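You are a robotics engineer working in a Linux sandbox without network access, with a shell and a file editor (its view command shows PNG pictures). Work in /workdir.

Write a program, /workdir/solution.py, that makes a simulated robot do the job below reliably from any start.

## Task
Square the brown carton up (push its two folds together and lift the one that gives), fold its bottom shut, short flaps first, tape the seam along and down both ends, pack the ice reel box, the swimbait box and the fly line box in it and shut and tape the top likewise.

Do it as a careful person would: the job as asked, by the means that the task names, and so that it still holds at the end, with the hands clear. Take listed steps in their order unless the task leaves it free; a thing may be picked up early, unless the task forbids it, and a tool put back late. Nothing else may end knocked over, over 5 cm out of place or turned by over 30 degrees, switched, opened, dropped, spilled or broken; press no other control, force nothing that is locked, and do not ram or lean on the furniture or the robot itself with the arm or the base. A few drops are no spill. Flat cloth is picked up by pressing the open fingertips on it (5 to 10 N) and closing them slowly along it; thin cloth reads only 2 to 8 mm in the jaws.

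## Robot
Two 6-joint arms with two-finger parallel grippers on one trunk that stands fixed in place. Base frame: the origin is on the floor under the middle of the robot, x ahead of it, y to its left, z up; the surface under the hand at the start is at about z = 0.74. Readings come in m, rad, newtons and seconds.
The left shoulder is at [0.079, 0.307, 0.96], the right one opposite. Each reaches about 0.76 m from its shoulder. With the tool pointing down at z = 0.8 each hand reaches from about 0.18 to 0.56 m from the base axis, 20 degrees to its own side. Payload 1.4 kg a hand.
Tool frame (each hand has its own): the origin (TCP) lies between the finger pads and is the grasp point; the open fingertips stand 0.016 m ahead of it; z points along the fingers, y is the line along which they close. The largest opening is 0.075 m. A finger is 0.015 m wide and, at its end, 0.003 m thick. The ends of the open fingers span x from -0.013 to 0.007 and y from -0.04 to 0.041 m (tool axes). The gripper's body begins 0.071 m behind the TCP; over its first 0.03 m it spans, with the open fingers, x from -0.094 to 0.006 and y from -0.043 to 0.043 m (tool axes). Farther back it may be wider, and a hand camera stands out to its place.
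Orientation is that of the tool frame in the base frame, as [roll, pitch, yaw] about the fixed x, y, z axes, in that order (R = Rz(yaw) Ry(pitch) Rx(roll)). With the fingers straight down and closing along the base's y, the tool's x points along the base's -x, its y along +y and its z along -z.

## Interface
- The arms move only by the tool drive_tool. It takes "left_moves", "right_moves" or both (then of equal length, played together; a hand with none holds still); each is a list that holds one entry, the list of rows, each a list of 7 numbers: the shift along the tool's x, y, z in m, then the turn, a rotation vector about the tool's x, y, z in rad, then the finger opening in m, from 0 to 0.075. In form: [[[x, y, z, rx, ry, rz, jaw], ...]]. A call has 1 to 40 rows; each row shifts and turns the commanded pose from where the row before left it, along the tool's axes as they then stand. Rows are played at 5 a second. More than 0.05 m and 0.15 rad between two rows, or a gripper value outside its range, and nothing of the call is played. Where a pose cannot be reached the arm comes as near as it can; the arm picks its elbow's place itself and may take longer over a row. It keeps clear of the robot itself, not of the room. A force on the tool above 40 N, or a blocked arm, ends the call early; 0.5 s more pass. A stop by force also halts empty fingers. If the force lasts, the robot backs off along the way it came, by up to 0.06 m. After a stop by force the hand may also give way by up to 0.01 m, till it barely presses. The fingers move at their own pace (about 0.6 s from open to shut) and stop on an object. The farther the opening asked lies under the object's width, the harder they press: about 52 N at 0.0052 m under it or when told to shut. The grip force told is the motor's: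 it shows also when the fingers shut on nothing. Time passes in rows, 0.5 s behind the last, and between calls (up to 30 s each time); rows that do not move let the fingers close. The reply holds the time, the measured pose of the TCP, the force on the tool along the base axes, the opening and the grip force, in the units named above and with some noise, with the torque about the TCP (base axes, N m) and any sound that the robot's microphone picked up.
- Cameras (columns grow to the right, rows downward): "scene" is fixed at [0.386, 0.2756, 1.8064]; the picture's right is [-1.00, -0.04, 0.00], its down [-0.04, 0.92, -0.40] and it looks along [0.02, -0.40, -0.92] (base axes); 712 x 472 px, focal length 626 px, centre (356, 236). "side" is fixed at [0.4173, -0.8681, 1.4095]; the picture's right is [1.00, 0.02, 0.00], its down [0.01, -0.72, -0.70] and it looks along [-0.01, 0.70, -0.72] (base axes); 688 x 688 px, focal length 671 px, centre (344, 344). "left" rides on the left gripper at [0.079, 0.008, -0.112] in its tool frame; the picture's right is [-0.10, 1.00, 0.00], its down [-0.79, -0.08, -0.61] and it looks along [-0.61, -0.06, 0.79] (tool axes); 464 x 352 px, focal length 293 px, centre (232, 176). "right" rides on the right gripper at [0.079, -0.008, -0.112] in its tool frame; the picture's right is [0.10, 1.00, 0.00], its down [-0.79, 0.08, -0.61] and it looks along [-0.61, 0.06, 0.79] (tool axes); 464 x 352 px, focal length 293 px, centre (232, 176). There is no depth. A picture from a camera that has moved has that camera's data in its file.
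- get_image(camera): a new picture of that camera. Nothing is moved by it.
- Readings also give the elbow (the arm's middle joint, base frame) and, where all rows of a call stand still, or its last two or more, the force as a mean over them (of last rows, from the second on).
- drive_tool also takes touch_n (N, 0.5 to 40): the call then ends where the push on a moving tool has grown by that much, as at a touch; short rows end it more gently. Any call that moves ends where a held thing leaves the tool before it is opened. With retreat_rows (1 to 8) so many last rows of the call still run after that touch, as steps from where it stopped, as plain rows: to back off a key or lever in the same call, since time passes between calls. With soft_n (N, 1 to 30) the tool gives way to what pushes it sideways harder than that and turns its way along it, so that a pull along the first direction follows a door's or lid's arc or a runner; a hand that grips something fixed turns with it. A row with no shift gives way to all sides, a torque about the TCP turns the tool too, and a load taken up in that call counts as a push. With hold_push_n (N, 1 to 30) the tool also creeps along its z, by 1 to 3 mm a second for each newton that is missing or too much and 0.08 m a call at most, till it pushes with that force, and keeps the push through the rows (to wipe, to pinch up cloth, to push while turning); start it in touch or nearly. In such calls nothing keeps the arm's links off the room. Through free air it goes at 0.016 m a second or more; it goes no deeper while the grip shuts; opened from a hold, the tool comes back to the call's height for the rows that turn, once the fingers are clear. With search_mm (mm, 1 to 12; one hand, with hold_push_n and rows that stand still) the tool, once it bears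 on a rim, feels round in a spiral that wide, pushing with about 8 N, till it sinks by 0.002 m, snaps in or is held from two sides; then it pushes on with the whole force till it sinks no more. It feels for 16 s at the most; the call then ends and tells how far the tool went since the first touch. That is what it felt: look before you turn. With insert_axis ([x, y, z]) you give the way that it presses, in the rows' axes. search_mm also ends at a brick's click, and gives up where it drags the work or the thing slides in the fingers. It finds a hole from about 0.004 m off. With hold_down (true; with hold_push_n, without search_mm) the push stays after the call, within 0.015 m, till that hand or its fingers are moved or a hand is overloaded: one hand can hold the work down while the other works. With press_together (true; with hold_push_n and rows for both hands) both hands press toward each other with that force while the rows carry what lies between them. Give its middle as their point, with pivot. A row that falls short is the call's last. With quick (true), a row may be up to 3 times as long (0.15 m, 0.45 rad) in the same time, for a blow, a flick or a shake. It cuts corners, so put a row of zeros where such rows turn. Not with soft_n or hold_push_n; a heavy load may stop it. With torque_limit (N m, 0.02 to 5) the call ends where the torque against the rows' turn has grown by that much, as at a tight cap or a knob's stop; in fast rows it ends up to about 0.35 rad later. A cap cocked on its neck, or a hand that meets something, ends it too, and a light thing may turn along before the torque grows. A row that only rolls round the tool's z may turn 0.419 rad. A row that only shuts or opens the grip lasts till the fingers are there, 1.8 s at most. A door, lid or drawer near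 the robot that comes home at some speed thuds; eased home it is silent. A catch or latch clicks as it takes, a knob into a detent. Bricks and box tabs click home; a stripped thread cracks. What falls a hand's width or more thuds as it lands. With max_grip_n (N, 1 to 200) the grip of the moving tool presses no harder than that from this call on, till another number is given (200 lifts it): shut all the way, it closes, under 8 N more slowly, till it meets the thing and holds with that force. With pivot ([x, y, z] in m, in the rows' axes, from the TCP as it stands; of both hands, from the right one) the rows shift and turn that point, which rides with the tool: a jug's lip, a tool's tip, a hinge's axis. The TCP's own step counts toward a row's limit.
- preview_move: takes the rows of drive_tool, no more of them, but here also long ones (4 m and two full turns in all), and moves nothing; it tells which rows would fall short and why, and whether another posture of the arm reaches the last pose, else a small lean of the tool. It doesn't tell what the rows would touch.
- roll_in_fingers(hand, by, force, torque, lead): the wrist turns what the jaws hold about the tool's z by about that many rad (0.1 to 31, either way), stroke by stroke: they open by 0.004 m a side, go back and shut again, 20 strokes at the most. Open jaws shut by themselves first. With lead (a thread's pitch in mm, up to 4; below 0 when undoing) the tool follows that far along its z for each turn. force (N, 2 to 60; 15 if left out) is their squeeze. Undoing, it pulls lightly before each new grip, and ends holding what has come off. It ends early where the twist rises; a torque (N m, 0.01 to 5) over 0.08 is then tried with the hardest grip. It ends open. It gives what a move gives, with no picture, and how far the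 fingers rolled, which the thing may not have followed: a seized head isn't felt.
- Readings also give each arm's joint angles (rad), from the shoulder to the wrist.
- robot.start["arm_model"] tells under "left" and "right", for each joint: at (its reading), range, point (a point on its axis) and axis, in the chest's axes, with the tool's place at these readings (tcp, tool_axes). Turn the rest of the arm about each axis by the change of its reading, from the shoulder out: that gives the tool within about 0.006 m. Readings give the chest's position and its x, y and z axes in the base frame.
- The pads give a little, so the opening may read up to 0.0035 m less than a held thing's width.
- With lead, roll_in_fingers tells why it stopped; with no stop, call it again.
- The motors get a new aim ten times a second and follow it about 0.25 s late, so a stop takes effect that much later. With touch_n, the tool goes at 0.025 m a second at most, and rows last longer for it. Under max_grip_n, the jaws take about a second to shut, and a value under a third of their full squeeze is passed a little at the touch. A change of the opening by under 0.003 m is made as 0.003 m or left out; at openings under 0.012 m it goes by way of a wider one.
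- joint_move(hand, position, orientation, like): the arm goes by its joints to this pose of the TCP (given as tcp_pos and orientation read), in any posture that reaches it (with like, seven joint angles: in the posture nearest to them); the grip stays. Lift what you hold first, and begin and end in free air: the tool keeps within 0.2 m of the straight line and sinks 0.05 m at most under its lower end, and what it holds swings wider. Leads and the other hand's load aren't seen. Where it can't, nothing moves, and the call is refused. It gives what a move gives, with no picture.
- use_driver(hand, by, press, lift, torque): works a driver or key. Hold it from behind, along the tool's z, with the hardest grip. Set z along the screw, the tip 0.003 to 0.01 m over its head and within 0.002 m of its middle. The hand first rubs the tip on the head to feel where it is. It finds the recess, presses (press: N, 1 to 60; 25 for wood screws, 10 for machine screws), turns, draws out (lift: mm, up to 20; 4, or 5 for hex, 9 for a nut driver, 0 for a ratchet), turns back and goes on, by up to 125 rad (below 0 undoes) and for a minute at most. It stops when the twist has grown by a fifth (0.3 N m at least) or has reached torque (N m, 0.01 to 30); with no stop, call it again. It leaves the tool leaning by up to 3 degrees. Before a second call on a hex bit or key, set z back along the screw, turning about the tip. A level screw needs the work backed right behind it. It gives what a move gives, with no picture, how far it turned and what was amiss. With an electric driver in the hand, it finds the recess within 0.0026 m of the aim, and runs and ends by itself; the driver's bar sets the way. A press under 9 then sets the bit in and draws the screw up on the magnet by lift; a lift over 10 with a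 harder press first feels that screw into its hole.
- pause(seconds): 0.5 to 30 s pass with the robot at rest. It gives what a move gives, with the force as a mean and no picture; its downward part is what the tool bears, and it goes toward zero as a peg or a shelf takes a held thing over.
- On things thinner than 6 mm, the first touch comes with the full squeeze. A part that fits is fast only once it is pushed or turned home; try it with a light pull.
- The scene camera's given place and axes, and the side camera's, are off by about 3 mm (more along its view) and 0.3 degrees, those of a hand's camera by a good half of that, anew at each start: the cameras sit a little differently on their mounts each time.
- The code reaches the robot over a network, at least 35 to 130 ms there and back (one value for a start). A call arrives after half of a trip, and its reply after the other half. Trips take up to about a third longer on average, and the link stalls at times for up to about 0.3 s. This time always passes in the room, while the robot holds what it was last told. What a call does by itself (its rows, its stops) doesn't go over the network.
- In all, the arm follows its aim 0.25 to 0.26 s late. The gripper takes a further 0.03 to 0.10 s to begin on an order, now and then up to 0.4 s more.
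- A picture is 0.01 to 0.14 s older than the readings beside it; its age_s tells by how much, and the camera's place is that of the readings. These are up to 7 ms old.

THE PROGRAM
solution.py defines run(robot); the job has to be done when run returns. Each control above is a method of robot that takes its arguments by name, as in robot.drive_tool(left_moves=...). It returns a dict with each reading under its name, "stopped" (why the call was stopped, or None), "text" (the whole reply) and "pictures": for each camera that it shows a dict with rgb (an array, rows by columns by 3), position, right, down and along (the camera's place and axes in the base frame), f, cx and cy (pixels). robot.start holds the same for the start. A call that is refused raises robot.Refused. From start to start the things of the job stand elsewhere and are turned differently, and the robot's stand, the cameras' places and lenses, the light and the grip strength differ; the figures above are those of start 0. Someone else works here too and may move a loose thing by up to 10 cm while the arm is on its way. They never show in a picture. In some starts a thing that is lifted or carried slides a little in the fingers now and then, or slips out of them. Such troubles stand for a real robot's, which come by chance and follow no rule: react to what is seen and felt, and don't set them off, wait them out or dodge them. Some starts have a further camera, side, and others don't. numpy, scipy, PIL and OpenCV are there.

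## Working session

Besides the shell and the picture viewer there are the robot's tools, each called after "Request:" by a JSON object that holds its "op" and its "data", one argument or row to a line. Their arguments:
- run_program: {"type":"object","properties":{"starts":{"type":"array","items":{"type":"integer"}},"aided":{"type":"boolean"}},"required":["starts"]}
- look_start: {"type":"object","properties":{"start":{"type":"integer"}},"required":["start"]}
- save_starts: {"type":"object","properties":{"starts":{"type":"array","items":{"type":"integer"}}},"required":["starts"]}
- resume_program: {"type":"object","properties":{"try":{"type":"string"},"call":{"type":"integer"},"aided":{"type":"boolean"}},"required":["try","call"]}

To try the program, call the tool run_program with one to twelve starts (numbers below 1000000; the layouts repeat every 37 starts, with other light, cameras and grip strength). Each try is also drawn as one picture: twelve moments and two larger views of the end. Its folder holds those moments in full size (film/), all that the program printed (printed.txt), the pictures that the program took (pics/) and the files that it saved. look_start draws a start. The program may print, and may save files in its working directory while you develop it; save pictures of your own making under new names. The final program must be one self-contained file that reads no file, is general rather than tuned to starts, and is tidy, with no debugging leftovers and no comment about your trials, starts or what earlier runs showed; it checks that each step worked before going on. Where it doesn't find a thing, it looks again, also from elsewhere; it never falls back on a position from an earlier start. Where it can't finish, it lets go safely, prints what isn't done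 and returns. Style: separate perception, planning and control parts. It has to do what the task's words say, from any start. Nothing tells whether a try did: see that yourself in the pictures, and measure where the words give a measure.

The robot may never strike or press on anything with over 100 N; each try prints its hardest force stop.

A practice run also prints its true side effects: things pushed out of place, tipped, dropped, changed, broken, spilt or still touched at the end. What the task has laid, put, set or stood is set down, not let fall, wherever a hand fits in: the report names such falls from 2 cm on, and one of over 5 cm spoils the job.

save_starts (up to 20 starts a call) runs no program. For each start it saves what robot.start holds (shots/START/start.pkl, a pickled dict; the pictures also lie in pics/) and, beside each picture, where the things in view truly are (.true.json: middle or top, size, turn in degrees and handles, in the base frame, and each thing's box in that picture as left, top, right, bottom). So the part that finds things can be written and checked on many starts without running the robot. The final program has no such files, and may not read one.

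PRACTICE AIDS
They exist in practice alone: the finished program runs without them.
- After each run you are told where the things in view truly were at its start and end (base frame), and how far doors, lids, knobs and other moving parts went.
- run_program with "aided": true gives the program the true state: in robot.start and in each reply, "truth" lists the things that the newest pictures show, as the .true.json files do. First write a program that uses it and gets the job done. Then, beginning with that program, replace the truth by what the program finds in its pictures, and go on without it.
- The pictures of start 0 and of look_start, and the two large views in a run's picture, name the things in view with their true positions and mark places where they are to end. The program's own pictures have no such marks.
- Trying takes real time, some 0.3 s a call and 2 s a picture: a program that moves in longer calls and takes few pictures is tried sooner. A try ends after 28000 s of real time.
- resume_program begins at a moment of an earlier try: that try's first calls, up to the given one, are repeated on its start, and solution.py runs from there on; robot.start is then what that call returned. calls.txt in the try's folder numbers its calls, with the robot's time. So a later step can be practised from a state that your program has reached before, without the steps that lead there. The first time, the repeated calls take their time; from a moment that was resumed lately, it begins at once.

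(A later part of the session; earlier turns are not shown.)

```bash
cd /workdir; cat src/44_plan_flaps.py src/48_plan_tape.py src/49_plan_places.py
```

```text
# ----------------------------------------------------------------------------------------------
# Planning: folding flaps. The carton is light and slides, so flaps are pressed from above or pinched
# ----------------------------------------------------------------------------------------------

TIP_HEEL, TIP_TOE, SLANT = vec(-0.013, 0, 0.016), vec(0.007, 0, 0.016), vec(-0.034, 0, -0.015)
PINCH_OPENING, STRADDLE = 0.03, 0.06
CREASE_MOMENT, SQUEEZE = 1.9, 5
BENDS, SPRINGS_TO, FOLDED, TUCK = vec(100, 100, 83, 83) * DEG, 0.58, 48 * DEG, 52 * DEG


def both_fingers(opening):
    finger = FINGER_BALLS + (0, opening / 2, 0, 0)
    return np.vstack([finger, finger * (1, -1, 1, 1)])


def pinches(carton, flaps=range(4)):
    """Tool poses in the carton's frame that pinch an upper flap, poses clear of it to come from, and their worth."""
    turn, camera, along, depth, rising = grid(np.arange(-70, 71, 10) * DEG, vec(-1, 1), np.linspace(-1, 1, 7),
                                              vec(0, 0.012), vec(0, 1))
    axes = tool_axes(swung(-X, Y, turn), camera[:, None] * swung(Y, X, turn))
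    fingers = both_fingers(PINCH_OPENING)
    alone, grips, hovers, scores = at(carton, pose()), [], [], []
    for index in flaps:
        board = carton.solids[3 * index + 1]
        spots = depth[:, None] * X + along[:, None] * (board.half[1] - 0.022) * Y
        back = unit(1.5 * rising[:, None] * X - axes[:, :, 2])
        ways = board.frame @ placed(TIP, axes, spots + np.arange(0, 0.101, 0.01)[:, None, None] * back)
        clear = clearance(moved_balls(ways, fingers), [alone.hull()]) > 0.012
        room = np.minimum(clearance(moved_balls(ways[:6], fingers), alone.without_flap(index)).min(axis=0),
                          clearance(moved_balls(ways[0], PALM_BALLS), alone.blocks()))
        grips.append(ways[0])
        hovers.append(ways[clear.argmax(axis=0), np.arange(len(axes))])
        scores.append(clear[-1] * np.minimum(PER_METRE * room + 0.05, AMPLE) - 0.03 * np.abs(along) - 2 * depth)
    grips, hovers, scores = map(np.concatenate, (grips, hovers, scores))
    return grips[scores > 0.1], hovers[scores > 0.1], scores[scores > 0.1]


def pinch_worths(scene, hand, grips, hovers, score):
    """The worth of coming to each of these grips."""
    halfway = shifted(grips, (hovers - grips)[:, :3, 3] / 2)
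    return worth(hand, [grips, halfway, hovers], PINCH_OPENING, scene.blocks(CARTON) + [TABLE_BLOCK], score=score)


def flatness(angle):
    """From 0 for an upright flap to 1 for one that is flat enough to be pressed from above."""
    return np.clip(angle / (50 * DEG), 0, 1)


def on_flap(side, angle, axes, along, hooked):
    """The pose that sets the shut fingertips on a flap's face or, hooked, their slanted back on its free edge."""
    out, face = swung(Z, -side, angle), swung(side, Z, angle)
    nearer = -np.sign(axes[..., 1] @ (face + Z))[..., None] * Y
    point = np.where(hooked[..., None], SLANT + 0.010 * nearer + 0.4 * flatness(angle) * (TIP_HEEL - SLANT), TIP)
    spot = crease(side) + np.where(hooked, FLAP, FLAP - 0.024)[..., None] * out + along[..., None] * cross(Z, side)
    sunk = np.max([dot(point - corner - 0.003 * nearer, face @ axes) for corner in (TIP_HEEL, TIP_TOE)], axis=0)
    return placed(point, axes, spot + (BOARD / 2 + np.maximum(sunk, 0))[..., None] * face)


class Clasp:
    """A hand's way to a hold on the carton, its opening on that way, and to what it then shuts, how hard."""

    def __init__(self, hand, tools, astride=False):
        self.hand, self.tools = hand, np.asarray(tools)
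        self.opening, self.shut, self.force = (STRADDLE, 0.026, 15) if astride else (PINCH_OPENING, 0, 200)


def plan_straddle(scene, index):
    """The worth and the way down astride an end wall, with one finger outside it and the other on its folded flap."""
    carton, side = scene.carton, SIDES[index]
    seat, across = carton.seat(index), cross(Z, side)
    tilt, camera, along = grid(np.arange(-45, 46, 3) * DEG, vec(-1, 1), np.arange(-0.03, 0.031, 0.01))
    axes = tool_axes(swung(-Z, across, tilt), camera[:, None] * across)
    spots = crease(side) - 0.015 * side + along[:, None] * across
    over, high, low = (seat @ placed(TIP, axes, spots + height * Z) for height in (0.095, 0.05, -0.037))
    beside = [block for k in LONGS for block in carton.blocks()[3 * k:3 * k + 2]] + scene.blocks(CARTON)
    ways, scores = [], []
    for hand in HANDS:
        outward = cross(unit((seat[:3, 3] - ARM_BASE[hand]) * (1, 1, 0)), Z)
        ways.append(np.array([placed(TIP, rot(18 * DEG * outward) @ over[:, :3, :3], apply(over, TIP)), high, low]))
        scores.append(worth(hand, ways[-1], STRADDLE, beside) - np.abs(along))
    hand, k = best(np.array(scores), "crease a short flap")
    return scores[hand][k], Clasp(HANDS[hand], ways[hand][:, k], astride=True)


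def plan_tuck(scene):
    """The worth, clasps on the first short flap and on a long one, and both hands' ways from there.

    A leaning carton folds flat under a push from its ends. So the hands set the walls square and bend the short
    flap in between the long ones, where it keeps the walls so. The last poses are clear of the carton.
    """
    carton = scene.carton
    square = carton.changed(lean=-0.15 * carton.lean)
    bends = np.maximum(vec(0, 0.25, 0.5, 0.75, 1, 0.8, SPRINGS_TO) * TUCK, carton.upper[0])
    stages = [carton, carton.changed(lean=0.4 * carton.lean)] + [square.folded([0], bend) for bend in bends]

    def candidates(hand, index):
        grips, hovers, fits = pinches(carton, [index])
        rides = [stage.blocks()[3 * index + 1].frame @ inverse(carton.solids[3 * index + 1].frame) for stage in stages]
        score = pinch_worths(scene, hand, rides[0] @ grips, rides[0] @ hovers, fits)
        for ride, stage in zip(rides[2::2], stages[2::2]):
            score = worth(hand, [ride @ grips], 0.012, scene.blocks(CARTON) + stage.without_flap(index), slack=0.002, score=score)
        tools = np.array([rides[0] @ hovers] + [ride @ grips for ride in rides] + [rides[-1] @ hovers])
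        return tools, worth(hand, tools[-1:], PINCH_OPENING, scene.blocks(CARTON) + stages[-1].blocks(), slack=0.004, score=score)

    def tuck(choice):
        hand, long_flap = choice
        tools, scores = {}, {}
        for each, index in ((hand, 0), (OTHER[hand], long_flap)):
            tools[each], scores[each] = candidates(each, index)
        picks, score = best_pair({each: ways[::2] for each, ways in tools.items()}, scores,
                                 dict.fromkeys(HANDS, PINCH_OPENING), "set the walls square")
        ways = {each: tools[each][:, picks[each]] for each in tools}
        return score, [Clasp(each, way[:2]) for each, way in ways.items()], {each: way[2:] for each, way in ways.items()}

    return best_plan(tuck, itertools.product(HANDS, LONGS))


def backings(scene, index, hand):
    """Candidate ways that set the shut fingertips on the middle of a wall, just under its flap; and their worth."""
    carton, side, axes = scene.carton, SIDES[index], attitudes(range(20, 91, 10), 20)
    axes = axes[-axes[:, :, 2] @ side > 0.35]
    tools = shifted(on_flap(side, 0, axes, np.zeros(len(axes)), np.zeros(len(axes), bool)), -0.068 * Z)
    ways = carton.seat(index) @ np.array([shifted(tools, 0.03 * side), tools])
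    body = clearance(arm_balls(hand, ways[1], 0)[:, FINGERS.stop:], [carton.hull()])
    return ways, worth(hand, ways, 0, scene.blocks(CARTON) + [TABLE_BLOCK], score=PER_METRE * body)


def folding_forces(outward, length, angles, tools, hooked):
    """The forces that bend a crease of this length, square to the finger's slant or to the flap, whichever touch."""
    slant = tools[:, :3, :3] @ (SLANT - TIP_HEEL)
    slope = np.arctan2(slant[:, 2], -slant @ outward) if hooked else SHUT
    on_edge = np.clip((SHUT - angles - slope) / (15 * DEG) + 0.5, 0, 1) * hooked
    lean = np.minimum(slope, SHUT - angles)
    lever = (FLAP - 0.024 * (1 - on_edge)) * np.sin(lean + angles)
    return -(CREASE_MOMENT * length * (1 + 0.25 * angles) / lever)[:, None] * swung(Z, outward, lean)


def fold_with(scene, index, hand):
    """One hand pushes a flap over while the other backs the wall opposite.

    Gives the worth, both strokes, and the free poses that the hands come from and leave to.
    """
    carton, side, holder = scene.carton, SIDES[index], OTHER[hand]
    seat, axes = carton.seat(index), attitudes(range(10, 81, 10), 20)
    back = axes @ (SLANT - TIP_HEEL)
    hooks, pushes = (back[:, 2] > 0.014) & (-back @ side > 0.02), (-axes[:, :, 2] @ side > 0.3) & (index in SHORTS)
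    pick, along, rise = grid(np.flatnonzero(hooks | pushes), vec(-0.14, 0, 0.14) * span(side), vec(0, 30) * DEG)

    def way(angles, k=slice(None)):
        turns = [rot(rise[k][..., None] * np.clip(angle / DEG - 40, 0, 50) / 50 * cross(side, Z)) for angle in angles]
        return seat @ np.array([on_flap(side, angle, turn @ axes[pick[k]], along[k], ~pushes[pick[k]])
                                for angle, turn in zip(angles, turns)])

    def clear_of(angle, k=slice(None)):
        outward = 0.03 * seat[:3, :3] @ side + 0.06 * np.sin(angle) * Z
        return shifted(way([angle], k)[0], np.where(pushes[pick[k], None], outward, 0.04 * Z))

    first, last = carton.upper[index], BENDS[index]
    angles = np.linspace(first, last, 5)
    folding = np.concatenate([[clear_of(first), clear_of(SPRINGS_TO * last)], way(angles)])
    others = [block for block in carton.without_flap(index) if block.frame[2, 3] > seat[2, 3] - 0.01]
    score = worth(hand, folding, 0, scene.blocks(CARTON) + others, slack=0.002)
    for tool, angle in zip(folding[2:], angles):
        body = arm_balls(hand, tool[score > 0], 0)[:, PALM.start:]
        score[score > 0] = np.minimum(score[score > 0], PER_METRE * clearance(body, moved(seat, [flap(side, angle)])))
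    backing, hold = backings(scene, index ^ 1, holder)
    picks, score = best_pair({hand: folding, holder: backing[[0, 0] + [1] * len(angles)]},
                             {hand: score - np.abs(along) / 2 - rise / 50, holder: hold},
                             dict.fromkeys(HANDS, 0), "fold a flap", count=70)
    angles = np.append(first, np.linspace(first, last, 13))
    tools = way(angles, picks[hand])
    forces = folding_forces(seat[:3, :3] @ side, span(side), angles, tools, not pushes[pick[picks[hand]]])
    forces[0] = 0
    (comes, leaves), (hover, back) = folding[:2, picks[hand]], backing[:, picks[holder]]
    strokes = Stroke(hand, tools, forces), Stroke(holder, [back] * len(angles), -forces * (1, 1, 0))
    return score, strokes, {hand: comes, holder: hover}, {hand: leaves, holder: hover}


def plan_fold(scene, index):
    return best_plan(functools.partial(fold_with, scene, index), HANDS)


# ----------------------------------------------------------------------------------------------
# Planning: taping. The roller goes up the end wall at +x, along the seam and down the other end wall.
# It presses only on the faces and rounds the corners freely; the left hand holds the carton meanwhile
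# ----------------------------------------------------------------------------------------------

ON_END, ON_TOP = INSIDE[0] / 2 + BOARD + ROLLER_RADIUS, LID + ROLLER_RADIUS
START_PUSH, TOP_PUSH, END_PUSH, HOLD_PUSHES, HOLD_OPENING = 6.5, 10, 8, (20, 18), 0.03
TAPE_BEGIN, TAPE_END, OVER_FLAPS, OVER_TOP = 0.0, 0.007, 0.07, 0.035


def roller_legs(first, last):
    """The roller's x and z, the gun's slope in degrees and the push along x and z; first and last are slopes.

    The tape parts if the roller takes hold again far from where it left off, so the corners are rounded closely.
    """
    return {
        "start": [(ON_END + 0.03, TAPE_BEGIN, first, 0, 0), (ON_END, TAPE_BEGIN, first, 0, 0),
                  (ON_END, TAPE_BEGIN, first, -START_PUSH, 0), (ON_END, 0.042, first, -START_PUSH, 0)],
        "corner": [(ON_END, 0.042, first, 0, 0), (0.134, 0.058, first, 0, 0), (0.129, 0.072, -86, 0, 0),
                   (0.105, 0.072, -82, 0, 0), (0.103, ON_TOP, -82, 0, 0), (0.103, ON_TOP, -82, 0, -TOP_PUSH),
                   (0.04, ON_TOP, -78, -1, -TOP_PUSH)],
        "seam": [(-0.03, ON_TOP, -65, -1, -TOP_PUSH), (-0.102, ON_TOP, -50, -1, -TOP_PUSH),
                 (-0.102, ON_TOP, -50, -1, 0), (-0.112, 0.07, -48, 0, 0), (-0.136, 0.068, last, 0, 0),
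                 (-0.138, 0.041, last, 0, 0)],
        "end": [(-ON_END, 0.041, last, 0, 0), (-ON_END, 0.041, last, END_PUSH, 0),
                (-ON_END, TAPE_END, last, END_PUSH, -1)],
        "again": [(-ON_END, 0.025, last, END_PUSH, 0), (-ON_END, 0.025, last, END_PUSH + 2, 0),
                  (-ON_END, TAPE_END - 0.005, last, END_PUSH + 2, -1)],
        "cut": [(-ON_END, TAPE_END, -48, END_PUSH, 0), (-ON_END - 0.005, TAPE_END - 0.002, -60, END_PUSH, 0),
                (-ON_END - 0.005, TAPE_END - 0.002, -60, 0, 0), (-ON_END - 0.035, TAPE_END + 0.01, -60, 0, 0)],
    }


def roller_stroke(carton, grip, leg):
    x, z, slope, *push = np.array(leg, float).T
    ahead, up = swung(X, Z, slope * DEG), swung(Z, -X, slope * DEG)
    guns = placed(ROLLER, np.stack([ahead, up, cross(ahead, up)], axis=-1), np.column_stack([x, 0 * x, z]))
    forces = np.column_stack([push[0], 0 * x, push[1]]) @ carton.frame[:3, :3].T
    return Stroke("right", carton.frame @ guns @ grip, forces, apply(inverse(grip), ROLLER))


class Hold:
    """Candidate poses, in the carton's frame, in which the left fingertips lie on a spot of its shut top."""

    def __init__(self, scene, axes, spots, opening, hover, costs=0):
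        self.points = np.where(axes[:, 2:, 0] > 0, TIP_HEEL, TIP_TOE)
        self.grips = placed(self.points, axes, spots + LID * Z)
        tools = scene.carton.frame @ self.grips
        score = worth("left", [tools, shifted(tools, hover * Z)], opening, scene.blocks(CARTON, GUN))
        balls = arm_balls("left", tools, opening)
        body = clearance(balls[:, PALM.start:], [scene.carton.folded(range(4), SHUT).hull()])
        self.score = np.minimum(score, PER_METRE * (body - 0.004)) - costs
        self.good = np.argsort(-self.score)[:np.clip(np.sum(self.score > 0), 1, 250)]
        self.balls = balls[self.good]

    def beside(self, other_arm):
        """The worth, pose and touching point of the best candidate, given all that the other arm sweeps."""
        score = np.minimum(self.score[self.good], apart(self.balls, other_arm))
        score += 0.05 * self.score[self.good]
        return score.max(), self.grips[self.good[score.argmax()]], self.points[self.good[score.argmax()]]


def seam_hold(scene):
    """The open fingers stand astride the seam, so that each closes one long flap."""
    tilt, camera, along = grid(np.arange(0, 71, 5) * DEG, vec(-1, 1), vec(-0.075, -0.06, -0.045))
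    axes = tool_axes(swung(-Z, X, tilt), camera[:, None] * swung(X, Z, tilt))
    return Hold(scene, axes, along[:, None] * X, 0.05, OVER_FLAPS)


def top_hold(scene):
    """Both fingertips press on the top, so that the carton does not slide away from the roller."""
    tilt, azimuth, camera, x, y = grid(np.arange(10, 71, 10) * DEG, np.arange(0, 360, 15) * DEG, vec(-1, 1),
                                       vec(-0.03, 0, 0.03, 0.06), vec(0, 0.03, 0.05))
    axes = tool_axes(swung(-Z, swung(X, Y, azimuth), tilt), camera[:, None] * swung(swung(X, Y, azimuth), Z, tilt))
    return Hold(scene, axes, np.column_stack([x, y, 0 * x]), HOLD_OPENING, OVER_TOP, 0.4 * y + 0.3 * np.abs(x))


class Taping:
    """The grip on the gun, its slopes at both ends and the left hand's two holds, for the carton as it stands."""

    def __init__(self, scene, grips=None):
        self.scene, self.load = scene, scene.things[GUN].load
        self.blocks = scene.blocks(CARTON, GUN) + [TABLE_BLOCK]
        grips = gun_grip(np.ones(3), np.full(3, -0.045), vec(0, 10, 20) * DEG) if grips is None else grips
        holds, plans = (seam_hold(scene), top_hold(scene)), []
        for grip in grips:
            start = max((self.rated(grip, first, 0, ["start", "corner"], holds[0]) for first in (-86, -92, -100)),
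                        key=lambda plan: plan[0])
            end = max((self.rated(grip, 0, last, ["end", "cut"], holds[1]) for last in (-40, -35, -30)),
                      key=lambda plan: plan[0] + 0.003 * plan[2])
            rest = self.rated(grip, 0, end[2], ["seam"])[0]
            plans.append((min(start[0], end[0], rest) + 0.05 * (start[0] + end[0]), grip, start, end))
        self.worth, self.grip, start, end = plans[best(vec(*[plan[0] for plan in plans]), "tape the seam")]
        self.legs, self.holds = roller_legs(start[1], end[2]), (start[3], end[3])

    def rated(self, grip, first, last, names, hold=None):
        legs = roller_legs(first, last)
        tools = roller_stroke(self.scene.carton, grip, sum((legs[name] for name in names), [])).tools
        score = worth("right", tools[:, None], 0.022, self.blocks, self.load(grip))[0]
        if hold is None or score < LEAST:
            return score, first, last, None
        swept = arm_balls("right", tools[[0, len(tools) // 2, -1]], 0.022, self.load(grip)[::2])
        held, *touch = hold.beside(swept[:, PALM.start:].reshape(-1, 4))
        return min(score, held), first, last, touch

    def stroke(self, name):
        return roller_stroke(self.scene.carton, self.grip, self.legs[name])

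    def pressed(self, index, heights, pushes):
        """A stroke of the left hand through some heights over one of its holds."""
        grip, point = self.holds[index]
        tools = shifted(self.scene.carton.frame @ grip, vec(*heights)[:, None] * Z)
        return Stroke("left", tools, -vec(*pushes)[:, None] * Z, point)

    def backed(self, name):
        """A leg down the far end, with the hold that takes up most of the roller's sideways push."""
        roller = self.stroke(name)
        hold = self.pressed(1, [0] * len(roller.tools), [HOLD_PUSHES[1]] * len(roller.tools))
        hold.forces = hold.forces - 0.65 * roller.forces * (1, 1, 0)
        return roller, hold

    def left_over_top(self, index, tool):
        """How far the left fingertips of a tool at this pose are over the shut carton's top."""
        return apply(inverse(self.scene.carton.frame) @ tool, self.holds[index][1])[2] - LID


def plan_taping(scene):
    taping = Taping(scene)
    return taping.worth, taping


# ----------------------------------------------------------------------------------------------
# Planning: the places on the table at which both arms can do each part of the work
# ----------------------------------------------------------------------------------------------

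SQUARING_PLACE = upright(vec(0.41, -0.06, TABLE), -105 * DEG)
LYING_PLACE = upright(vec(0.425, -0.11, TABLE), -113 * DEG)
TAPING_PLACE = upright(vec(0.425, -0.19, TABLE), -45 * DEG)
ROLLING_PLACE = upright(vec(0.425, -0.09, TABLE), -95 * DEG)
PACKING_PLACE = upright(vec(0.335, 0.075, TABLE), -44 * DEG)
WORK_AREA = Block(pose((0.36, -0.18, TABLE)), (0.44, 0.66, 0.2))


def around(place, shift, turn):
    """Places near one, the nearest first."""
    steps = np.linspace(-1, 1, 9)
    x, y, yaw = grid(shift * steps, shift * steps, turn * steps[::2])
    order = np.argsort(np.hypot(x, y) + 0.15 * np.abs(yaw), kind="stable")
    return shifted(place @ upright(vec(0, 0, 0), yaw), np.column_stack([x, y, 0 * x]))[order]


def free_places(scene, carton, places, attitude=np.eye(3), room=0.025, overhang=0.015):
    """The carton's poses at those places where it has the table under it and keeps clear of other things."""
    frames = carton.resting(places @ pose(axes=attitude))
    rim = apply(frames, at(carton, pose()).hull().rim(0, 0.03))
    free = clearance(with_radii(rim, np.zeros(rim.shape[1])), scene.blocks(CARTON) + TRUNK) > room
    support = scene.inland(rim).min(axis=1) + overhang
    return some(frames[free & (support > min(0, support[free].max(initial=-0.03) - 0.01))], "for the carton")


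def either_way(frames):
    """Each pose and its half turn about the vertical."""
    return np.array([frame @ upright(vec(0, 0, 0), turn) for frame in frames for turn in (0, np.pi)])


def around_right(place, shift, turn, rate):
    """Places near one; the nearer to the robot they are, the more they are turned for the right arm's sake."""
    places = around(place, shift, turn)
    return places @ upright(vec(0, 0, 0), -rate * np.maximum(place[0, 3] - places[:, 0, 3], 0))


def taping_places(scene):
    return free_places(scene.without(*ITEMS), Carton(0), around_right(TAPING_PLACE, 0.06, 10 * DEG, 4))


def packing_places(scene):
    return free_places(scene, Carton(0, lower=[SHUT] * 4), around(PACKING_PLACE, 0.08, 20 * DEG), room=0.012,
                       overhang=0.045)


def needed_room(scene, squaring_place):
    """The blocks of air that the carton and the hands will take up."""
    blocks = [WORK_AREA, Block(packing_places(scene.without(*ITEMS))[0], (0.26, 0.19, 0.3))]
    if scene.carton.is_flat():
        sweep = between(scene.carton.place() @ FLAT_MIDDLE, squaring_place @ FLAT_MIDDLE, np.linspace(0, 1, 6))
        blocks += [Block(frame, np.add(FLAT_SIZE, 0.04)) for frame in sweep]
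    return blocks


def intrusion(box, blocks):
    return -min(block.distance(apply(box.frame, box.solids[0].rim(0, 0.02))).min() for block in blocks)


def is_handy(scene, name):
    """Whether the left hand can well take a box once the open carton stands at its packing place, or a little nearer."""
    place = packing_places(scene.without(*ITEMS))[0]
    nearer = 0.02 * unit((scene.things[name].frame - place)[:3, 3] * (1, 1, 0))
    later = scene.having(Carton(0, lower=[SHUT] * 4, frame=shifted(place, nearer)))
    return np.any(picks(later, name, "left")[1] > 3 * LEAST)


def best_place(scene, places, planner):
    """Of the carton's present pose and some places spread widely, the one that suits a piece of work best."""
    frames = [scene.carton.frame, *scene.carton.resting(places[::len(places) // 20 + 1])]
    worths = vec(*[planned_worth(planner, scene.having(at(scene.carton, frame))) for frame in frames])
    return frames[np.argmax(np.minimum(worths, 0.16) - 0.3 * gap(np.array(frames), frames[0])[0])]


def rolling_places(scene):
    """Poses for a carton that stands on its open end, from which it can be rolled onto its side."""
    return free_places(scene, scene.carton, around(ROLLING_PLACE, 0.04, 8 * DEG), rot(np.pi * X), room=0.012)


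def lying_places(scene):
    """Poses for a lying carton, with the end at work toward the robot, at which the right hand can take a flap."""
    places = around_right(LYING_PLACE, 0.06, 4 * DEG, 2.5)
    return free_places(scene, scene.carton, places, rot(SHUT * X), room=0.008, overhang=0.06)


def plan_lay_down(scene):
    return plan_squeeze(scene, lying_places(scene)[:30:5])


def plan_stand_up(scene, places):
    """The pinch that stands a lying carton on its far end, at the first of these places if it can."""
    goals = either_way(np.concatenate([places[:1], places[3:20:8], places[40::40]]))
    return plan_pinch(scene, [scene.carton.resting(goal) for goal in goals], swinging_ways)


def squaring_worths(scene, places):
    """How good these places are for squaring the carton: in reach, on the table and clear of the other things."""
    room, support = flat_room(scene, places)
    return np.min([Squaring(places, FLAT).worth(scene.blocks(CARTON)), 20 * room, 10 * support + 0.1], axis=0)


def stand_up_worth(scene, place):
    return planned_worth(plan_stand_up, scene.having(Carton(0, frame=lying(place, SHUT))), taping_places(scene))


def plan_squaring_place(scene):
    """Where to square the carton, so that it is also handy for standing it up; and the worth of that place."""
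    places = around(SQUARING_PLACE, 0.06, 8 * DEG)
    score = squaring_worths(scene, places)
    distance, angle = gap(places, SQUARING_PLACE)
    plans = []
    for index in np.argsort(distance + 0.15 * angle - np.minimum(score, 0.22))[:12]:
        plans.append((places[index], min(score[index], stand_up_worth(scene, places[index]) + 0.02)))
        if plans[-1][1] > 0.2:
            break
    return max(plans, key=lambda plan: plan[1])
```

```bash
cd /workdir; cat dev/wrap.py | head -150
```

```text
# ======================= development wrapper (not part of the program) =======================
import pickle, sys, types, glob, time, traceback, os, builtins
np.set_printoptions(precision=3, suppress=True, linewidth=220)
class Dev:
    truth = {}; fresh = (); calls = 0; clock = 0; log = None; job = None; nview = 0
def dlog(*a):
    print(f'[{Dev.calls} {Dev.clock:.0f}s]', *a, file=Dev.log, flush=True)
class Spy:
    def __init__(s, robot):
        s.robot = robot; s.start = robot.start; s.Refused = robot.Refused; s.note(robot.start)
        if NO_SIDE and 'side' in s.start.get('pictures', {}):
            s.start = dict(s.start); s.start['pictures'] = {k: v for k, v in s.start['pictures'].items() if k != 'side'}
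    def note(s, r):
        Dev.clock = r.get('clock', Dev.clock)
        for t in r.get('truth') or []:
            n = t['name'].replace('red ', ''); o = Dev.truth.get(n)
            if o and (n in ITEMS or n == GUN) and n not in [v[0] for v in (Dev.job.rig.held.values() if Dev.job else ())] and (np.linalg.norm(np.subtract(t['centre'], o['centre'])) > .004 or abs(t['yaw'] - o['yaw']) > 3):
                dlog('   MOVED', n, o['centre'], o['yaw'], '->', t['centre'], t['yaw'], t['tilt'])
        for t in r.get('truth') or []: Dev.truth[t['name'].replace('brown carton ', '').replace('red ', '')] = t
        Dev.fresh = [t['name'].replace('brown carton ', '').replace('red ', '') for t in r.get('truth') or []]
    def __getattr__(s, name):
        def call(**kw):
            r = getattr(s.robot, name)(**kw); Dev.calls += 1; s.note(r)
            if name != 'get_image':
                ex = [l for l in r['text'].split('\n') if l and not l.startswith(('left_', 'right_', 'clock', 'chest', 'left joints', 'right joints', 'stops so far'))]
                if ex: dlog('   !', ex)
            return r
        return call
def state():
    T = Dev.truth
    if 'brown carton' not in T: return ''
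    g = lambda n: (f"{T[n]['now']:.0f}" + ('' if n in Dev.fresh else '?')) if n in T else '-'
    c = T['brown carton']
    return f"w{g('right wall')} b " + ' '.join(g(n + ' bottom flap') for n in ('left', 'right', 'front', 'back')) + ' t ' + ' '.join(g(n + ' top flap') for n in ('left', 'right', 'front', 'back')) + f" @{c['centre'][0]:.3f},{c['centre'][1]:.3f},{c['centre'][2]:.3f} y{c['yaw']:.0f} t{c['tilt']:.0f}"
def xyy(f): return f"({f[0,3]:.3f},{f[1,3]:.3f},{f[2,3]:.3f},{heading(f[:3,0])/DEG:.0f})"
def error(thing):
    T = Dev.truth
    if thing.name not in T: return 'no truth'
    t = T[thing.name]; stale = '' if thing.name in Dev.fresh else '(stale)'
    if thing.name == CARTON:
        mine = [thing.blocks()[k].frame[:3, 3] for k in (6, 9)]
        e = min((m - t['centre'] for m in mine), key=np.linalg.norm)
        ax = np.array(T['front bottom flap']['axis']) if 'front bottom flap' in T else swung(X, Y, t['yaw'] * DEG)
        return f"err{(1000*e).round(1)} {wrap(heading(thing.frame[:3,0])-heading(ax),np.pi)/DEG:+.1f}d lean{thing.lean/DEG:.1f} up{(thing.upper/DEG).round()} {stale} {state()}"
    return f"err{(1000*(thing.frame[:3,3]-t['centre'])).round(1)} {wrap(heading(thing.frame[:3,0])-t['yaw']*DEG,2*np.pi if thing.name==GUN else np.pi)/DEG:+.1f}d tilt{t['tilt']} {stale}"
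def caller(skip=('follow', 'play', 'f', 'travel', 'look', 'rest', 'make_way')):
    f = sys._getframe(2); names = []
    while f and f.f_code.co_name in skip: names.append(f.f_code.co_name); f = f.f_back
    return f'{f.f_code.co_name}:{f.f_lineno}' + ('>travel' if 'travel' in names else '')
def patch(cls, name, after):
    old = getattr(cls, name)
    def f(s, *a, **k):
        r = old(s, *a, **k); after(s, r, *a, **k); return r
    setattr(cls, name, f)
def true_blocks():
    out = {}
    for n, t in Dev.truth.items():
        if 'pivot' in t:
            c, a = np.array(t['centre']), unit(np.array(t['axis'], float)); o = c - t['pivot']; o = unit(o - a * (o @ a))
            short = n.split()[0] in ('left', 'right')
            size = (FLAP, (0.143 if short else 0.213), BOARD) if 'flap' in n else ((0.15, 0.0934, BOARD) if short else (0.22, 0.101, BOARD))
            out[''.join(w[0] for w in n.split()) + ('' if n in Dev.fresh else '?')] = Block(pose(c, np.column_stack([o, a, cross(o, a)])), size)
        elif n in ITEMS and t['tilt'] < 10: out[n[:3]] = Block(upright(vec(*t['centre']), t['yaw'] * DEG), ITEMS[n][1])
        elif n == GUN and t['tilt'] < 10:
            for k, b in enumerate(moved(upright(vec(*t['centre']), t['yaw'] * DEG), tape_gun().solids)): out[f'gun{min(k,2)}' + "'" * (k - 2)] = b
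    out['table'] = TABLE_BLOCK
    return out
def contacts(rig, h, near=.003):
    balls = rig.balls(h); o = ''
    for n, b in true_blocks().items():
        if h in rig.held and n[:3] in rig.held[h][0]: continue
        d = b.distance(balls[:, :3]) - balls[:, 3]
        for g, sl in (('f', FINGERS), ('P', PALM), ('L', LINKS), ('H', slice(59, None))):
            if len(d[sl]) and d[sl].min() < near: k = d[sl].argmin(); o += f" {g}{k % 15 if g == 'f' else k}:{n}{1000*d[sl].min():+.0f}"
    return o
def after_follow(s, r, paths, *a, **k):
    o = caller()
    for h in paths:
        d = inverse(s.sent[h]) @ read_pose(s.reading, h)
        o += f" | {h[0]}{s.at(h)[:3,3]} e{(1000*(read_pose(s.reading,h)[:3,3]-s.sent[h][:3,3])).round()} {np.linalg.norm(rotvec_of(d))/DEG:.1f}d F{s.force(h).round()} g{1000*s.gap(h):.0f}{contacts(s, h)}"
        if h in s.held and s.held[h][0] in Dev.fresh:
            n, g = s.held[h]; f = s.at(h) @ inverse(g); o += f" held{(1000 * (np.array(Dev.truth[n]['centre']) - f[:3, 3]) @ s.at(h)[:3, :3]).round()}"
    dlog(o + (roller_note(s) if 'right' in paths else ''), '' if 'travel' in o else state())
patch(Rig, 'follow', after_follow)
_follow = Rig.follow
def f(s, paths, *a, **k):
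    who = caller().split(':')[0]; n = len(next(iter(paths.values())))
    if who not in SPLIT.split(',') or n < 4 or 'travel' in caller(): return _follow(s, paths, *a, **k)
    for i in range(0, n, 2):
        r = _follow(s, {h: p[i:i + 2] for h, p in paths.items()}, *a, **k)
        if KEEP_VIEWS:
            c = 'side' if 'side' in s.calibration.cameras else 'scene'
            cv2.imwrite(f'snap_{Dev.calls:04d}.png', np.asarray(s.robot.get_image(camera=c)['pictures'][c]['rgb'], np.uint8)[..., ::-1])
    return r
Rig.follow = f
patch(Rig, 'set_fingers', lambda s, r, h, *a, **k: dlog('fingers', h, f"{1000*s.gap(h):.1f}mm {s.reading[h+'_gripper_force']}N"))
patch(Rig, 'pause', lambda s, r, *a: dlog('pause', a, state()))
patch(Lookout, 'locate', lambda s, r, name, views, *a: dlog('LOC', name, xyy(r.frame), [v.camera[:2] for v in views], error(r)))
patch(Lookout, 'search', lambda s, r, thing, *a: dlog('FOUND', r.name, xyy(r.frame), error(r)))
patch(Lookout, 'inspect_flaps', lambda s, r, *a: dlog('FLAPS', xyy(s.scene.carton.frame), error(s.scene.carton)))
patch(Calibration, 'fit', lambda s, r, *a: dlog('CAL', r.hits, r.shown, [(s.offsets[h] / DEG).round(1) for h in HANDS], error(r.thing)))
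_view_init = View.__init__
def view_init(s, camera, picture, calibration, arms):
    _view_init(s, camera, picture, calibration, arms)
    s.recipe = (int(np.asarray(picture['rgb'], np.int64).sum()), {k: v for k, v in picture.items() if k != 'rgb'}, [np.float32(a) for a in arms])
View.__init__ = view_init
def keep(kind, *what):
    with open('fits.pkl', 'ab') as h: Dump(h).dump((Dev.calls, kind, dict(Dev.truth), *what))
_refined = refined
def after_load(s, g, hand, *a, **k):
    n = s.rig.held[hand][0]; t = Dev.truth.get(n); f = s.scene.things[n].frame; o = ''
    if t:
        o = f"err{(1000*(f[:3,3]-t['centre']) @ f[:3,:3]).round(1)}"
        if n == GUN: o += f" handle{(1000*(apply(f,HANDLE)-t['handles'][0]) @ f[:3,:3]).round(1)}"
    dlog('LOAD', n, g[:3, 3].round(4), g[:3, 2].round(3), o, '' if n in Dev.fresh else '(stale)')
patch(Lookout, 'inspect_load', after_load)
def refined(views, thing, *a):
    fit = _refined(views, thing, *a)
    if sys._getframe(1).f_code.co_name in ('glance', '<genexpr>', 'inspect_flaps', 'inspect_load') and sys._getframe(2).f_code.co_name != 'find':
        dlog('   fit', thing.name, fit.hits, fit.shown, f'{fit.share:.2f}'); keep('refined', views, thing, a, fit.thing)
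    return fit
_find = find
def find(views, thing, *a):
    fit = _find(views, thing, *a); dlog('   find', thing.name, fit.hits, fit.shown, f'{fit.share:.2f}', len(views)); keep('find', views, thing, a, fit.thing); return fit
class Dump(pickle.Pickler):
    def persistent_id(s, o):
        if isinstance(o, Spy): return 'robot'
        if isinstance(o, View): return ('view', o.camera, o.frame, *o.recipe)
        if isinstance(o, (type, types.FunctionType)) and globals().get(o.__name__) is o: return o.__name__
    def reducer_override(s, o):
        if globals().get(type(o).__name__) is type(o) and hasattr(o, '__dict__') and type(o).__module__ == Dev.__module__: return (object.__new__, (type(o),), o.__dict__)
        return NotImplemented
def dump(o, f):
    with open(f, 'wb') as h: Dump(h).dump(o)
    np.savetxt(f[:-3] + 'key', state_key(o[0].rig.reading))
def state_key(r): return vec(r['clock'] / 1000, *r['left_tcp_pos'], *r['right_tcp_pos'], *r['left_joint angles'], *r['right_joint angles'])
def undump(f, robot=None):
    class U(pickle.Unpickler):
        def persistent_load(s, p): return robot if p == 'robot' else globals()[p]
    return U(open(f, 'rb')).load()
def run(robot):
    Dev.log = open('log.txt', 'w'); spy = Spy(robot); first = 0; t0 = time.time()
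    if robot.start['clock'] > 0:
        f = os.environ.get('STATE') or RESUME
        if not f.endswith('pkl'):
            f = min(glob.glob('/workdir/runs/*/state_*.key'), key=lambda p: np.abs(np.loadtxt(p) - state_key(robot.start)).sum())[:-3] + 'pkl'
            print('state', f[14:], np.abs(np.loadtxt(f[:-3] + 'key') - state_key(robot.start)).sum().round(3))
        job, first, Dev.calls, Dev.truth = undump(f, spy); job.rig.reading = robot.start if 'left_tcp_pos' in robot.start else job.rig.reading
        Dev.fresh = (); job.rig.calibration.take(job.rig.calibration.values)
```

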